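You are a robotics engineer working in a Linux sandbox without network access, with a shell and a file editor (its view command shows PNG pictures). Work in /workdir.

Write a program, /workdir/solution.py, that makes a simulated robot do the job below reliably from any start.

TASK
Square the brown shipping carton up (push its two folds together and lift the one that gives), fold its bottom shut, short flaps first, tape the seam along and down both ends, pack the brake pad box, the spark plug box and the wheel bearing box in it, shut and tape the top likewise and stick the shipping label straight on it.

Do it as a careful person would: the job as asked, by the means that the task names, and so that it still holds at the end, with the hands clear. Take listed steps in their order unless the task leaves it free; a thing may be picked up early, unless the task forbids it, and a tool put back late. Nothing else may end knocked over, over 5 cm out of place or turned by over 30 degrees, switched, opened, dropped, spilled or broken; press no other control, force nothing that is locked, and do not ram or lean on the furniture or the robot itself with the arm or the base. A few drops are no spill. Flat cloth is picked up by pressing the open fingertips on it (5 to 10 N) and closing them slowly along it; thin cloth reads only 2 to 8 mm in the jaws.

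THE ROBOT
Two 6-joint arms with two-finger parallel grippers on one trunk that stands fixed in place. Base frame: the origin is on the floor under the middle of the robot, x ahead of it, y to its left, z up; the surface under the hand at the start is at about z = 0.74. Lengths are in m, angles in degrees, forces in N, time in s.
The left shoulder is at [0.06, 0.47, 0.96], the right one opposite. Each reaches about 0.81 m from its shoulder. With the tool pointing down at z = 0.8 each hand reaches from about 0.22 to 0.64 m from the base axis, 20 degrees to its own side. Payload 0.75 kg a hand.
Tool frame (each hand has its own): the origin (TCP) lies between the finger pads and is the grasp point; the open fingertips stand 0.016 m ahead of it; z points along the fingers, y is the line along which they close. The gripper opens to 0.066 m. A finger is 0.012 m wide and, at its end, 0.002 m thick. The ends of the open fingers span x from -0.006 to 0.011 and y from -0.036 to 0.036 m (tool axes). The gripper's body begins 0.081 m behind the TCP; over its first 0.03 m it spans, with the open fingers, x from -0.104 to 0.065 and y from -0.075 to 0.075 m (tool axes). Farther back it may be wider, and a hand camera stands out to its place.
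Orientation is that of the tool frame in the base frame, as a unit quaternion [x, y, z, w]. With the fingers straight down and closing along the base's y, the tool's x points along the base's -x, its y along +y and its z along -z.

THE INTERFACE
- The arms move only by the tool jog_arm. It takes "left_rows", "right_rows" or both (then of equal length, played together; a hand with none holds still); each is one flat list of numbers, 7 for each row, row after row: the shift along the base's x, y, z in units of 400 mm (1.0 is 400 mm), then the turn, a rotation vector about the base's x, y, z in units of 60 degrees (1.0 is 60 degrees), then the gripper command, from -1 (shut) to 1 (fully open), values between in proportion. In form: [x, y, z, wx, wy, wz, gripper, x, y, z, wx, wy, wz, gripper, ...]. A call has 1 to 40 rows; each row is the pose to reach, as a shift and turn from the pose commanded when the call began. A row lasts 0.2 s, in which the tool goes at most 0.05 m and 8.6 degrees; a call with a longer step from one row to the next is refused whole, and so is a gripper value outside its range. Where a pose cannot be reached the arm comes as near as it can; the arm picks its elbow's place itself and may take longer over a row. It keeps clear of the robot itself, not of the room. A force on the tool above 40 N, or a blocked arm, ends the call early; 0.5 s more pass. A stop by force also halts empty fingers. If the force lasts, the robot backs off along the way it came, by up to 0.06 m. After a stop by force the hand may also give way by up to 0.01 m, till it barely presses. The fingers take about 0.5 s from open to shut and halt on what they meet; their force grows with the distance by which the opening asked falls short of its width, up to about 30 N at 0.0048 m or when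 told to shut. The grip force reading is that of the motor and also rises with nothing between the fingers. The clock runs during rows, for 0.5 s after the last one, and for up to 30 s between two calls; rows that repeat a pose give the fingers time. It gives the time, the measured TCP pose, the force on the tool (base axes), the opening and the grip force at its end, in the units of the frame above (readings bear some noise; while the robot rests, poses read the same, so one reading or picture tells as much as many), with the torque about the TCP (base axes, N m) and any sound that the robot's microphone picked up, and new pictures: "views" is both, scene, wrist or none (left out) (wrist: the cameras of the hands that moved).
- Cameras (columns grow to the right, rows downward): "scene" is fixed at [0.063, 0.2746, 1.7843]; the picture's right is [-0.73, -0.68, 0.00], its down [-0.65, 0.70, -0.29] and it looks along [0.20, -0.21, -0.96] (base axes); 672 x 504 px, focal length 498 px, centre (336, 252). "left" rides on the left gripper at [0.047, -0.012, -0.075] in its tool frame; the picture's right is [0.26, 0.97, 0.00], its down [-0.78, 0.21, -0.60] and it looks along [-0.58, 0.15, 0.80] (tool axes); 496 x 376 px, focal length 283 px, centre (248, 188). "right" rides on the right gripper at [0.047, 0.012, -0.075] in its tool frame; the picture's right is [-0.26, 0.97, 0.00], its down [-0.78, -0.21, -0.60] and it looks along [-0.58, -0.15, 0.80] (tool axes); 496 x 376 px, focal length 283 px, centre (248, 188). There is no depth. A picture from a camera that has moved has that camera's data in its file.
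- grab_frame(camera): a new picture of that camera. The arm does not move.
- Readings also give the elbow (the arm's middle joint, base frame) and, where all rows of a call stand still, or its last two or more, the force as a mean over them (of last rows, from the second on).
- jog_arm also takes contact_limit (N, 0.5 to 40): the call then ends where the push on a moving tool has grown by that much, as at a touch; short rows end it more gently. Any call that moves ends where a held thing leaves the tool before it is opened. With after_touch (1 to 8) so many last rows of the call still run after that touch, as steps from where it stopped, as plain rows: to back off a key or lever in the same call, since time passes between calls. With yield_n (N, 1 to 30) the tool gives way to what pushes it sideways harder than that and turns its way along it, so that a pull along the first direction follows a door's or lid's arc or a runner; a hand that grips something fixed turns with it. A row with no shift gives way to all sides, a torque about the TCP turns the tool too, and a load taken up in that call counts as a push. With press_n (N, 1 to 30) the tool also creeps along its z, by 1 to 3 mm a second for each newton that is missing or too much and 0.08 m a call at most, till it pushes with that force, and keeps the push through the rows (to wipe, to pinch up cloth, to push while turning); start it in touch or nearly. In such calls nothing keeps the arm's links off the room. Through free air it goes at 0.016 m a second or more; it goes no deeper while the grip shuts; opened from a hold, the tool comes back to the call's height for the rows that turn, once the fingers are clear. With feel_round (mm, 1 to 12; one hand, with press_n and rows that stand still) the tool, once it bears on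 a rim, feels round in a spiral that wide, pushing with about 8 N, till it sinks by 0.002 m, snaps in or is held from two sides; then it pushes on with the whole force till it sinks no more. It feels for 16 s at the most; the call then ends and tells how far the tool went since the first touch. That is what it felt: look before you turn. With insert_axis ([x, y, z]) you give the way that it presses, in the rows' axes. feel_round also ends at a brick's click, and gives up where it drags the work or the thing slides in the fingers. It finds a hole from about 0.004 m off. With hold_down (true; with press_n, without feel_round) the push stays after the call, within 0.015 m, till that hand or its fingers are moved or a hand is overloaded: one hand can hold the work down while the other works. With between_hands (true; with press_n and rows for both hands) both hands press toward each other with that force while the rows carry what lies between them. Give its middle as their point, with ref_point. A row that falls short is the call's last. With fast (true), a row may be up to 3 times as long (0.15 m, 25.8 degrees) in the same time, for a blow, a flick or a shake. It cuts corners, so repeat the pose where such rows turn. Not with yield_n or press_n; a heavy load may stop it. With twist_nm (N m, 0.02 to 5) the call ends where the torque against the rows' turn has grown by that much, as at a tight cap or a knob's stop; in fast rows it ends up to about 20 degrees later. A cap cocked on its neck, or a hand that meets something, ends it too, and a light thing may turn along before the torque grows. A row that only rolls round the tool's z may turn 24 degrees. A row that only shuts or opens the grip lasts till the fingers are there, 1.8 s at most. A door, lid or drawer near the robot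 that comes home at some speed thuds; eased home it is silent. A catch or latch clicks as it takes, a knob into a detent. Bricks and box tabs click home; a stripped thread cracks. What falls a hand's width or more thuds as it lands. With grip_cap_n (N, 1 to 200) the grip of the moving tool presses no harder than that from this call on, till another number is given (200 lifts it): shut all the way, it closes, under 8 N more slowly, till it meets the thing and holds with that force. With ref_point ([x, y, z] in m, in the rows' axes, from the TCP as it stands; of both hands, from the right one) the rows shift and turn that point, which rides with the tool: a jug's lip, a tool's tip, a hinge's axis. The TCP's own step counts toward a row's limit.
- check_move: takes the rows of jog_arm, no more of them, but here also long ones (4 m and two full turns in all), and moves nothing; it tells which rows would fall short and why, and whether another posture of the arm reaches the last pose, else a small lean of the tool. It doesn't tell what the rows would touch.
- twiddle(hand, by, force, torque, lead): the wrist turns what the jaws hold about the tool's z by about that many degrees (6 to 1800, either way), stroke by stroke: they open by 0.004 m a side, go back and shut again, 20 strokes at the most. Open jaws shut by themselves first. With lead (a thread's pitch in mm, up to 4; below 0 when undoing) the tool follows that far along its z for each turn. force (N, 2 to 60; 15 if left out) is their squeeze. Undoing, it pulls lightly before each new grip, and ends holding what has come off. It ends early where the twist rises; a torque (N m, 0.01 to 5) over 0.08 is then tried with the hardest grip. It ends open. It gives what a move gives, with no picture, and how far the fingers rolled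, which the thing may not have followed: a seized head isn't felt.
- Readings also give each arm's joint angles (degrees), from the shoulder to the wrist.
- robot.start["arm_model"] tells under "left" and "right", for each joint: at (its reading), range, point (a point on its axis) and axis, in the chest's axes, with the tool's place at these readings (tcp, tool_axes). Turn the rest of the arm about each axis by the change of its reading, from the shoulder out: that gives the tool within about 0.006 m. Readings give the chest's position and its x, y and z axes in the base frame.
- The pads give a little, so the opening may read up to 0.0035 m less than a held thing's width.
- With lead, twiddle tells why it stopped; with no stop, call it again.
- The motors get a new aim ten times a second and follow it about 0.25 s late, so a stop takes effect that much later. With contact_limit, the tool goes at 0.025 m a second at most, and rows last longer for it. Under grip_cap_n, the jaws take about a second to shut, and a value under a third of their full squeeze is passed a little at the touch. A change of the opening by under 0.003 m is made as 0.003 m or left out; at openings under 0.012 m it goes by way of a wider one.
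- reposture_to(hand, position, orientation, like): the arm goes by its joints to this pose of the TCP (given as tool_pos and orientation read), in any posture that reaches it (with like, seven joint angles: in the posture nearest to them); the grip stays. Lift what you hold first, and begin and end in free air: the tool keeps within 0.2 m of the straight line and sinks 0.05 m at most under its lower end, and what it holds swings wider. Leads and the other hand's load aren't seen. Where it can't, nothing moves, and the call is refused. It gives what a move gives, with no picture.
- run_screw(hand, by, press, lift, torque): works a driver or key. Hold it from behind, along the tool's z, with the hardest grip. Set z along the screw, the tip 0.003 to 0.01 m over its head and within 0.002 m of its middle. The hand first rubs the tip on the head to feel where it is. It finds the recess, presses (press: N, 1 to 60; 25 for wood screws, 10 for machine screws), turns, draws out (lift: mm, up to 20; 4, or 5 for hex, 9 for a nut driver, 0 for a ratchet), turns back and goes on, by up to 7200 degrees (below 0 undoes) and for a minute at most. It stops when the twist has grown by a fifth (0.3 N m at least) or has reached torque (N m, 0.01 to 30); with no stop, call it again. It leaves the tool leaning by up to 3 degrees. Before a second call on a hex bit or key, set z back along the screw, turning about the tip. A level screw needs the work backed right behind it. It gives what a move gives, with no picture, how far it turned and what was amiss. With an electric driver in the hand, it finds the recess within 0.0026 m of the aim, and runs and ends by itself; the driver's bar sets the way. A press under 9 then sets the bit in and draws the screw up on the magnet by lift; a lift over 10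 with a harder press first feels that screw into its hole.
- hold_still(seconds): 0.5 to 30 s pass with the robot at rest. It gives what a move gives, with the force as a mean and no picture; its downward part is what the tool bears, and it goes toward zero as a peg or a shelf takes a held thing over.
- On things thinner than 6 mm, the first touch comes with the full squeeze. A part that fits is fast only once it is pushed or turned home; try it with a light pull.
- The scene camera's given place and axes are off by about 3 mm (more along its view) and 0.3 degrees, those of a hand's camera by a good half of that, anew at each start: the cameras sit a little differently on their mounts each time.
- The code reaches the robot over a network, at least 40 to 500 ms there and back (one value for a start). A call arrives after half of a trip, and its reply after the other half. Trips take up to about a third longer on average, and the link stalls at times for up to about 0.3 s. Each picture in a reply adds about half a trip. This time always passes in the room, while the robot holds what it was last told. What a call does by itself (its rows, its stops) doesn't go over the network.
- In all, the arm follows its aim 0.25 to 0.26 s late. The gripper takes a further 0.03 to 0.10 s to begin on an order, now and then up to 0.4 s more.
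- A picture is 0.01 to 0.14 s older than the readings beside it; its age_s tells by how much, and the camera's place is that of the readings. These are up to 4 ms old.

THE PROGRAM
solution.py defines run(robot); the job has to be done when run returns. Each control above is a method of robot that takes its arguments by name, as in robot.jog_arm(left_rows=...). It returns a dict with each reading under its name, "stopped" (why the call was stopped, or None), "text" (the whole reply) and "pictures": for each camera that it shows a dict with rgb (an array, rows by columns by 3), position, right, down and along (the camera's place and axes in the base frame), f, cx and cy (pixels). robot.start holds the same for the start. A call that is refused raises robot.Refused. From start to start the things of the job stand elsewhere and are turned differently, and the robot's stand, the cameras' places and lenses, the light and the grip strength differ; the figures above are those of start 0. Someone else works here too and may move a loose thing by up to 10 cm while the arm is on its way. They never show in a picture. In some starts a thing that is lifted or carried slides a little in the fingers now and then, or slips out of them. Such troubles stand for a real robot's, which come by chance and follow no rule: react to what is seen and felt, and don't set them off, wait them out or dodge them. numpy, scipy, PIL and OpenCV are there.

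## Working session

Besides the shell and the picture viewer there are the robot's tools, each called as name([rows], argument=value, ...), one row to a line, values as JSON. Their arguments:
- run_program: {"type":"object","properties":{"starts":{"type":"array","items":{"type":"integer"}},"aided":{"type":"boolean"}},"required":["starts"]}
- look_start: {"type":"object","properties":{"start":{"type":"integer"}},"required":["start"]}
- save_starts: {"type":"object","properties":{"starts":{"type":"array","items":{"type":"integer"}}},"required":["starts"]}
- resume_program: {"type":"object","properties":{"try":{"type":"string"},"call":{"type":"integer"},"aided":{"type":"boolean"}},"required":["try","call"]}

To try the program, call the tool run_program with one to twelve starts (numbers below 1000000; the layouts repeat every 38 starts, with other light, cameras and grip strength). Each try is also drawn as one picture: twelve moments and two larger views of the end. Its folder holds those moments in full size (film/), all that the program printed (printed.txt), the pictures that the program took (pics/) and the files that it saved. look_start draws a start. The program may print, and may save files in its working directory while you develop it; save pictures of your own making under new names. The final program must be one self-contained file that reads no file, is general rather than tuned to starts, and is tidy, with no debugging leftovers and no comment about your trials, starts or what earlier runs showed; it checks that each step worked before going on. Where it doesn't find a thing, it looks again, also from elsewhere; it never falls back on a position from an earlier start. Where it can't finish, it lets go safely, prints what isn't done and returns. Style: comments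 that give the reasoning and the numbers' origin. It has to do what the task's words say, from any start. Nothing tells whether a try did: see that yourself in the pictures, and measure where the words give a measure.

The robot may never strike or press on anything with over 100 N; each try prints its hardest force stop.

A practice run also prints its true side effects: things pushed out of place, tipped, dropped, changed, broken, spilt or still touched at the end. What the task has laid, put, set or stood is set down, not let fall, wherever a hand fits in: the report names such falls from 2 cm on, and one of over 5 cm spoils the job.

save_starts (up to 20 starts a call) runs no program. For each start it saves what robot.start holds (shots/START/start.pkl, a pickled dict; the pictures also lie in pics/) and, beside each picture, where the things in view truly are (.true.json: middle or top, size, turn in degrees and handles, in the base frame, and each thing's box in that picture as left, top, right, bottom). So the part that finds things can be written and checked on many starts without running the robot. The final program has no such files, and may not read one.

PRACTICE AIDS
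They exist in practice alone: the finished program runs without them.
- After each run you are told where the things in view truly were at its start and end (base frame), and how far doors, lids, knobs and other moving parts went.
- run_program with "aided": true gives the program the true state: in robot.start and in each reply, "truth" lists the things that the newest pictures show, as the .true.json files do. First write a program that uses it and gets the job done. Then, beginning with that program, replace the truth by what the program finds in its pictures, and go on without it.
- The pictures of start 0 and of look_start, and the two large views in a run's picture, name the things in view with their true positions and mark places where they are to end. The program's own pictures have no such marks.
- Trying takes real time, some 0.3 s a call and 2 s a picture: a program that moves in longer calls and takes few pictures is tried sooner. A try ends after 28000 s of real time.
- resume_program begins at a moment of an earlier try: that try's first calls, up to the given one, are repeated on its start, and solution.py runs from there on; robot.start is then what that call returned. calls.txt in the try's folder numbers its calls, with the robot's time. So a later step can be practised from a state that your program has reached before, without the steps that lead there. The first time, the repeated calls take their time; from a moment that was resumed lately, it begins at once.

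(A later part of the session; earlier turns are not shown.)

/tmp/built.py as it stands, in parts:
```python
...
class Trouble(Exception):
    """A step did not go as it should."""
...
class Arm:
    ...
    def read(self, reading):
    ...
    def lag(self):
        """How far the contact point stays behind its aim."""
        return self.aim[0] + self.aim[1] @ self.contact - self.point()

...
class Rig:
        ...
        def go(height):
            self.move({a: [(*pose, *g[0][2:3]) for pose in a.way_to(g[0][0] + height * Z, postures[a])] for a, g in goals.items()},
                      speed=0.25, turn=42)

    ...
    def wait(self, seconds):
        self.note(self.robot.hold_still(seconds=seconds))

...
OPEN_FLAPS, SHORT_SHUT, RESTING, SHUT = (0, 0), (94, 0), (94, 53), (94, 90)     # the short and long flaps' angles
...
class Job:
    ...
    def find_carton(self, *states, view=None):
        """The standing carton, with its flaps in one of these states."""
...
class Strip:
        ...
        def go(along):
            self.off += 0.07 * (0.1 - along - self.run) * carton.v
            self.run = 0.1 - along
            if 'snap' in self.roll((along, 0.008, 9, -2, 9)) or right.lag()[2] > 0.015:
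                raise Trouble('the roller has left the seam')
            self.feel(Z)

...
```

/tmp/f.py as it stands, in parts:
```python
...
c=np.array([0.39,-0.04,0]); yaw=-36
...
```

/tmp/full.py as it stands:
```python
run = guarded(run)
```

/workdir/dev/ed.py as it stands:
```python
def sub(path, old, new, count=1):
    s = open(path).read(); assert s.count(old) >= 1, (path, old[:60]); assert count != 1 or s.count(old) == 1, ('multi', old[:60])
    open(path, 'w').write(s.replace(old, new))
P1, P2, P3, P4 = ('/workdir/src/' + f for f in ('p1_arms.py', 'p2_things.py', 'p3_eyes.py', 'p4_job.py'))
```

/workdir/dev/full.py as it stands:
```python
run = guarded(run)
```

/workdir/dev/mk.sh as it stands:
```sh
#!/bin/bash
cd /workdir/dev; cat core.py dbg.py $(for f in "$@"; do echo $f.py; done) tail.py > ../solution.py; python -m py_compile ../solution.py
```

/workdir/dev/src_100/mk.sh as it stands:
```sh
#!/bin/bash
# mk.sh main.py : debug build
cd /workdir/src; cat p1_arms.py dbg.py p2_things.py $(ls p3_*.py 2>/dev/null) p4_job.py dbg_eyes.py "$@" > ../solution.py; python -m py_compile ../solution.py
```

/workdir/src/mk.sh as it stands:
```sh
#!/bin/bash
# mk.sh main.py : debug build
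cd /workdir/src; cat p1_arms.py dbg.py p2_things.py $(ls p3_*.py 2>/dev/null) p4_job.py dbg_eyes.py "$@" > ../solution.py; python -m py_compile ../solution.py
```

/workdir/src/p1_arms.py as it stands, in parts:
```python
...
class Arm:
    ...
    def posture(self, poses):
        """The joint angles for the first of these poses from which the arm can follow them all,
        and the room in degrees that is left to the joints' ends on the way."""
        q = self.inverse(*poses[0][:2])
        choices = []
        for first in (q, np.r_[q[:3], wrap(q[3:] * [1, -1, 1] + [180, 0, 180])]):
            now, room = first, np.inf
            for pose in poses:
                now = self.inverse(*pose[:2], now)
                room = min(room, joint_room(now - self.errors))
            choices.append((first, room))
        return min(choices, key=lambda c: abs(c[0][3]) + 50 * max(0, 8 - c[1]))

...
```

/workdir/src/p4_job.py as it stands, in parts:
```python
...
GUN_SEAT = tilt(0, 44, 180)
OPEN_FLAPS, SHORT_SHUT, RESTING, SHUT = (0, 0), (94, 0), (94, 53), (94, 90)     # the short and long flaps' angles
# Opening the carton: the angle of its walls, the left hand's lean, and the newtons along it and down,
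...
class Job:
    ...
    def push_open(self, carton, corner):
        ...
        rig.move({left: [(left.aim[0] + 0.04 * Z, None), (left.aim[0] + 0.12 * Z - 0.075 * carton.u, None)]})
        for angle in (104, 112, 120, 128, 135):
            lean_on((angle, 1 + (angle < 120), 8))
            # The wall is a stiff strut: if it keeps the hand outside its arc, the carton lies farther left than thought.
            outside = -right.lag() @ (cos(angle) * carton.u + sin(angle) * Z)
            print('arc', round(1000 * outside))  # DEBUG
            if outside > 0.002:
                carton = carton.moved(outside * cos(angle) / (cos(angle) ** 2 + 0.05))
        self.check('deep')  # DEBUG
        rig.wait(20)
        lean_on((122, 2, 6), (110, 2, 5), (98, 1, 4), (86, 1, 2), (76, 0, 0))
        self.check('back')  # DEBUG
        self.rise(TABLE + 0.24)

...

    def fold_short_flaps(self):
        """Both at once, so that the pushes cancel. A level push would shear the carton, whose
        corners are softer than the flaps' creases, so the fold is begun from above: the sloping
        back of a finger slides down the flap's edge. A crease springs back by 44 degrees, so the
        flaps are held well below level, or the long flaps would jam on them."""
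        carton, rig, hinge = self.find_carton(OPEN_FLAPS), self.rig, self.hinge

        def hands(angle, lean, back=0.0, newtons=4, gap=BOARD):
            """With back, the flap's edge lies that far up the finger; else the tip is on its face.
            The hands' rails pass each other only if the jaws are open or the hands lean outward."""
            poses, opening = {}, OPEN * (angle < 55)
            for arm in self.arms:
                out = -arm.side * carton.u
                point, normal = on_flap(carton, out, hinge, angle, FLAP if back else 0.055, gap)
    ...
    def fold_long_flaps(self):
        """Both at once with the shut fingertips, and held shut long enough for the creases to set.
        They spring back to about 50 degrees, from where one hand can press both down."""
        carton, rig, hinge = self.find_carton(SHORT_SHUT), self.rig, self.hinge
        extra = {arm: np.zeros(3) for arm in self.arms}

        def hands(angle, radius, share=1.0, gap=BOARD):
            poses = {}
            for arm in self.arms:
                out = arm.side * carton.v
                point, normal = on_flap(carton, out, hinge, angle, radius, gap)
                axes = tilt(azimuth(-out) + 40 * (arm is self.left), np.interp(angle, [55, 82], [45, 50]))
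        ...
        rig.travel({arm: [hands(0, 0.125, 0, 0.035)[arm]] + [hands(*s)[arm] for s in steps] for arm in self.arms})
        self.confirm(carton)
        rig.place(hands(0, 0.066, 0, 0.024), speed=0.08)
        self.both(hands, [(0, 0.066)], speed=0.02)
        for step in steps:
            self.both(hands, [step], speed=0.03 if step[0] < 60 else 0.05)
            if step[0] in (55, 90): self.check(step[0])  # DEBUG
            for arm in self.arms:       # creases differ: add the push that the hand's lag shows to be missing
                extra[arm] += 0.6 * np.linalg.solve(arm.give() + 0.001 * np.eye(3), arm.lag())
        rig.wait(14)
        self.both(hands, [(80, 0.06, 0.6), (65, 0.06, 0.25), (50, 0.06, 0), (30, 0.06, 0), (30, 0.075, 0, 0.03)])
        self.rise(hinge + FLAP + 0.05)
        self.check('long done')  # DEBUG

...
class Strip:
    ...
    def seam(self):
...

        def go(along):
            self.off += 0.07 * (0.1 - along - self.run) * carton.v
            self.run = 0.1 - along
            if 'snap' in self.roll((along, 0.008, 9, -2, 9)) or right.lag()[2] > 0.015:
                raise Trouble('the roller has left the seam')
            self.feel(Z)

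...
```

```bash
cd /workdir; python - <<'E'
exec(open('/workdir/dev/ed.py').read())
sub(P1, "abs(c[0][3]) + 50 * max(0, 8 - c[1])", "abs(c[0][3]) + 22 * max(0, 8 - c[1])")
sub(P4, "carton, rig, hinge = self.find_carton(OPEN_FLAPS), self.rig", "carton, rig, hinge = self.find_carton(OPEN_FLAPS, SHORT_SHUT), self.rig")
sub(P4, "carton, rig, hinge = self.find_carton(SHORT_SHUT), self.rig", "carton, rig, hinge = self.find_carton(SHORT_SHUT, HALF_BENT, RESTING), self.rig")
sub(P4, "OPEN_FLAPS, SHORT_SHUT, RESTING, SHUT = (0, 0), (94, 0), (94, 53), (94, 90)     # the short and long flaps' angles",
 "# The short and the long flaps' angles from upright at the stages of shutting an end.\nOPEN_FLAPS, SHORT_SHUT, HALF_BENT, RESTING, SHUT = (0, 0), (94, 0), (94, 26), (94, 53), (94, 90)")
sub(P4, """        self.check('deep')  # DEBUG
        rig.wait(14)
""", """        self.check('deep')  # DEBUG
        self.set_creases()
""")
sub(P4, """arm.lag())
        rig.wait(14)
""", """arm.lag())
        self.set_creases()
""")
sub(P4, """    def fold_short_flaps(self):
""", '''    def set_creases(self):
        """A crease has taken all the set that it will after some 12 seconds."""
        if min(arm.lag()[2] for arm in self.arms) < -0.012:
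            raise Trouble('the flaps do not go down')
        self.rig.wait(14)

    def fold_short_flaps(self):
''')
sub(P4, "        def go(along):\n            self.off += 0.07", "        def go(along):      # under this load the roller creeps to the right by 7 mm in 100\n            self.off += 0.07")
E
dev/mockall.sh 400 | sed -E 's/\| 00\/[0-9]+ [LR] near [^|]*//g' | cut -c1-230; src/mk.sh /workdir/dev/full.py
```

```text
0 | 1163 | [slide, 14, box spa[50. -0.], box whe[ 0. 50.]] | r:3@1.04 02r:9@1.06 03r:9@1.06 05r:12@1.24 05l:6@1.03 09l:4@0.98 | 06/328 R plat 0.029@268 | 13/679 R GUN 0.010@397 | 14/297 R carton -0.006@181
1 | 1169 | [slide, 02, box bra[ 0. 50.], box spa[50. -0.]] | 02r:9@1.06 03r:9@1.06 05r:12@1.24 05l:6@1.03 09l:4@0.98 | 05/711 R plat 0.024@89 | 06/328 L near 0.004 label@220 | 06/328 R plat 0.029@268 | 13/709 R plat 0.024@93, GUN 
2 | 1131 | [slide, box whe[-25.   0.], 06] | 00r:10@0.88 02r:9@1.06 03r:9@1.06 05r:12@1.24 05l:6@1.03 09l:4@0.98 | 06/328 R plat 0.029@268 | 13/678 R GUN 0.010@396 | 14/294 R carton -0.006@178
3 | 1122 | [slide, 20] | 02r:9@1.06 03r:9@1.06 05r:12@1.24 05l:6@1.03 09l:4@0.98 | 06/328 R plat 0.029@268 | 08/153 L near 0.006 label@35 | 13/684 R GUN 0.010@379 | 14/303 R carton -0.006@187
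4 | 1130 | [slide, 02, box spa[43. 25.]] | 02r:9@1.06 03r:9@1.06 05r:12@1.24 05l:6@1.03 09l:4@0.98 | 06/328 L near -0.001 label@222 | 06/328 R plat 0.029@268 | 13/680 R GUN 0.010@390 | 14/293 R carton -0.006@177
5 | 1108 | [slide, 04] | 02r:9@1.06 03r:9@1.06 05r:12@1.24 05l:6@1.03 09l:4@0.98 | 06/328 R plat 0.029@268 | 13/683 R GUN 0.010@399 | 14/298 R carton -0.006@182
6 | 1126 | [slide, 06] | 00r:8@0.88 02r:9@1.06 03r:9@1.06 05r:12@1.24 05l:6@1.03 09l:4@0.98 | 06/328 R plat 0.029@268 | 13/683 R GUN 0.010@380 | 14/328 R carton -0.006@212
7 | 1112 | [slide, 00] | 02r:9@1.06 03r:9@1.06 05r:12@1.24 05l:6@1.03 09l:4@0.98 | 06/328 R plat 0.029@268 | 08/146 L near 0.004 label@35 | 13/691 R GUN 0.010@389 | 14/296 R carton -0.006@180
8 | 1126 | [slide, 00, box spa[ -0. -50.]] | 02r:9@1.06 03r:9@1.06 05r:12@1.24 05l:6@1.03 09l:6@1.00 | 06/328 R plat 0.029@268 | 13/669 R GUN 0.010@385 | 14/301 R carton -0.006@185
9 | 1132 | [slide, 03] | 00r:4@0.88 02r:9@1.06 03r:9@1.06 05r:12@1.24 05l:6@1.03 09l:4@0.98 | 06/328 R plat 0.029@268 | 13/677 R GUN 0.010@376 | 14/366 R carton -0.006@250
10 | 1153 | [slide, 01, box spa[50. -0.]] | 02r:9@1.06 03r:9@1.06 05r:12@1.24 05l:6@1.03 09l:4@0.98 | 05/712 R plat 0.026@88 | 06/328 L near 0.004 label@220 | 06/328 R plat 0.029@268 | 09/247 L plat 0.029@32 | 13/710 R plat 0.026@
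11 | 1114 | [slide, 00] | 00r:8@0.88 02r:9@1.06 03r:9@1.06 05r:12@1.24 05l:6@1.03 09l:4@0.98 | 06/328 R plat 0.029@268 | 13/677 R GUN 0.010@380 | 14/292 R carton -0.006@176
12 | 1114 | [slide, 01] | 02r:9@1.06 03r:9@1.06 05r:12@1.24 05l:6@1.03 09l:4@0.98 | 06/328 R plat 0.029@268 | 13/680 R GUN 0.010@380 | 14/305 R carton -0.006@189
13 | 1139 | [slide, 13, box spa[-25.  -0.]] | 00r:19@0.88 02r:9@1.06 03r:9@1.06 05r:12@1.24 05l:6@1.03 09l:4@0.98 | 06/328 R plat 0.029@268 | 13/682 R GUN 0.010@376 | 14/299 R carton -0.006@183
14 | 1115 | [slide, 00] | 02r:9@1.06 03r:9@1.06 05r:12@1.24 05l:6@1.03 09l:4@0.98 | 06/328 R plat 0.029@268 | 13/679 R GUN 0.010@396 | 14/300 R carton -0.006@184
15 | 1135 | [slide, box bra[-50.   0.], 09] | r:4@1.04 02r:9@1.06 03r:9@1.06 05r:12@1.24 05l:6@1.03 09l:4@0.98 | 05/673 R plat 0.027@86 | 06/328 R plat 0.029@268 | 13/672 R plat 0.027@90, GUN 0.010@388 | 14/300 R carton -0.006@184
16 | 1118 | [slide, 02] | 02r:9@1.06 03r:9@1.06 05r:12@1.24 05l:6@1.03 09l:4@0.98 | 06/328 R plat 0.029@268 | 13/665 R GUN 0.010@383 | 14/357 R carton -0.006@241
17 | 1138 | [slide, slide, 05] | 02r:9@1.06 03r:9@1.06 05r:12@1.24 05l:6@1.03 09l:4@0.98 | 06/328 R plat 0.029@268 | 13/681 R GUN 0.010@378 | 14/293 R carton -0.006@177
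18 | 1115 | [slide, 05] | 02r:9@1.06 03r:9@1.06 05r:12@1.24 05l:6@1.03 09l:1@0.98 | 05/675 R plat 0.024@86 | 06/328 R plat 0.029@268 | 13/674 R plat 0.024@90, GUN 0.010@390 | 14/300 R carton -0.006@184
19 | 1110 | [slide, 13] | 01r:2@1.00 02r:18@1.06 03r:13@1.02 05r:20@1.24 05l:10@1.00 09l:10@0.98 10r:8@0.98 11r:8@0.98 13r:6@1.15 13l:4@0.94 14r:6@0.95 | 14/297 R carton -0.006@180
20 | 1090 | [02, box spa[50. -0.]] | 02r:9@1.06 03r:9@1.06 05r:12@1.24 05l:6@1.03 09l:4@0.98 | 05/647 R GUN 0.017@556 | 06/328 R plat 0.029@268 | 13/645 R GUN 0.010@372 | 14/294 R carton -0.006@178
21 | 1153 | [slide, 02, box bra[-25.  43.], box spa[50. -0.]] | 02r:9@1.06 03r:9@1.06 05r:12@1.24 05l:6@1.03 09l:4@0.98 | 05/675 R plat 0.024@86 | 06/328 R plat 0.029@268 | 09/241 L plat 0.029@31 | 13/674 R plat 0.024@90, GUN 0.01
22 | 1119 | [slide, 00] | 00r:3@0.88 02r:9@1.06 03r:9@1.06 05r:12@1.24 05l:6@1.03 09l:4@0.98 | 06/328 R plat 0.029@268 | 08/157 L near 0.005 label@35 | 13/680 R GUN 0.010@380 | 14/305 R carton -0.006@189
23 | 1121 | [slide, 03] | 00r:11@0.88 02r:9@1.06 03r:9@1.06 05r:12@1.24 05l:6@1.03 09l:4@0.98 | 06/328 R plat 0.029@268 | 13/680 R GUN 0.010@383 | 14/296 R carton -0.006@180
24 | 1144 | [slide, 02, box spa[22. 12.]] | 00l:4@0.89 02r:9@1.06 03r:9@1.06 05r:12@1.24 05l:6@1.03 09l:4@0.98 | 05/692 R near 0.002 wheel@644 | 06/328 R plat 0.029@268 | 13/691 R GUN 0.010@404 | 14/294 R carton -0.006@178
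25 | 1101 | [slide, 00] | 02r:9@1.06 03r:9@1.06 05r:12@1.24 05l:6@1.03 09l:4@0.98 | 06/328 R plat 0.029@268 | 13/650 R GUN 0.010@372 | 14/302 R carton -0.006@186
26 | 1108 | [slide, 00] | 02r:9@1.06 03r:9@1.06 05r:12@1.24 05l:6@1.03 09l:4@0.98 | 06/328 R plat 0.029@268 | 13/661 R GUN 0.010@381 | 14/305 R carton -0.006@189
27 | 1115 | [slide, 00] | 02r:9@1.06 03r:9@1.06 05r:12@1.24 05l:6@1.03 09l:4@0.98 | 06/328 R plat 0.029@268 | 13/696 R GUN 0.010@396 | 14/297 R carton -0.006@181
28 | 1112 | [slide, 00] | 02r:9@1.06 03r:9@1.06 05r:12@1.24 05l:6@1.03 09l:4@0.98 | 06/328 R plat 0.029@268 | 13/683 R GUN 0.010@380 | 14/293 R carton -0.006@177
29 | 1112 | [slide, 00] | 02r:9@1.06 03r:9@1.06 05r:12@1.24 05l:6@1.03 09l:4@0.98 | 06/328 R plat 0.029@268 | 13/678 R GUN 0.010@381 | 14/294 R carton -0.006@178
30 | 1132 | [slide, 00, box bra[-43.  25.]] | 02r:9@1.06 03r:9@1.06 05r:12@1.24 05l:6@1.03 09l:4@0.98 | 06/328 R plat 0.029@268 | 13/684 R GUN 0.010@386 | 14/294 R carton -0.006@178
31 | 1126 | [slide, slide, 05] | 02r:9@1.06 03r:9@1.06 05r:12@1.24 05l:6@1.03 09l:4@0.98 | 05/680 R near 0.003 wheel@619 | 06/328 R plat 0.029@268 | 13/678 R GUN 0.010@376 | 14/292 R carton -0.006@176
32 | 1116 | [slide, 00] | 02r:9@1.06 03r:9@1.06 05r:12@1.24 05l:6@1.03 09l:4@0.98 | 06/328 R plat 0.029@268 | 13/680 R GUN 0.010@401 | 14/297 R carton -0.006@181
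33 | 1127 | [slide, 11] | 00r:13@0.88 02r:9@1.06 03r:9@1.06 05r:12@1.24 05l:6@1.03 09l:4@0.98 | 06/328 R plat 0.029@268 | 13/677 R GUN 0.010@376 | 14/366 R carton -0.006@250
34 | 1098 | [00] | 02r:9@1.06 03r:9@1.06 05r:12@1.24 05l:6@1.03 09l:4@0.98 | 06/328 R plat 0.029@268 | 13/675 R GUN 0.010@377 | 14/365 R carton -0.006@249
35 | 1121 | [box bra[50.  0.], box whe[-25.  -0.], 17] | 02r:9@1.06 03r:9@1.06 05r:12@1.24 05l:6@1.03 09l:4@0.98 | 06/328 R plat 0.029@268 | 13/681 R GUN 0.010@384 | 14/303 R carton -0.006@187
36 | 1126 | [slide, box bra[-22.  13.], 06] | 00r:4@0.88 02r:9@1.06 03r:9@1.06 05r:12@1.24 05l:6@1.03 09l:4@0.98 | 05/685 R near 0.003 wheel@625 | 06/328 R plat 0.029@268 | 13/684 R GUN 0.010@383 | 14/292 R carton -0.006@176
37 | 1115 | [slide, 00] | 00r:3@0.88 02r:9@1.06 03r:9@1.06 05r:12@1.24 05l:6@1.03 09l:4@0.98 | 06/328 R plat 0.029@268 | 13/680 R GUN 0.010@380 | 14/305 R carton -0.006@189
```

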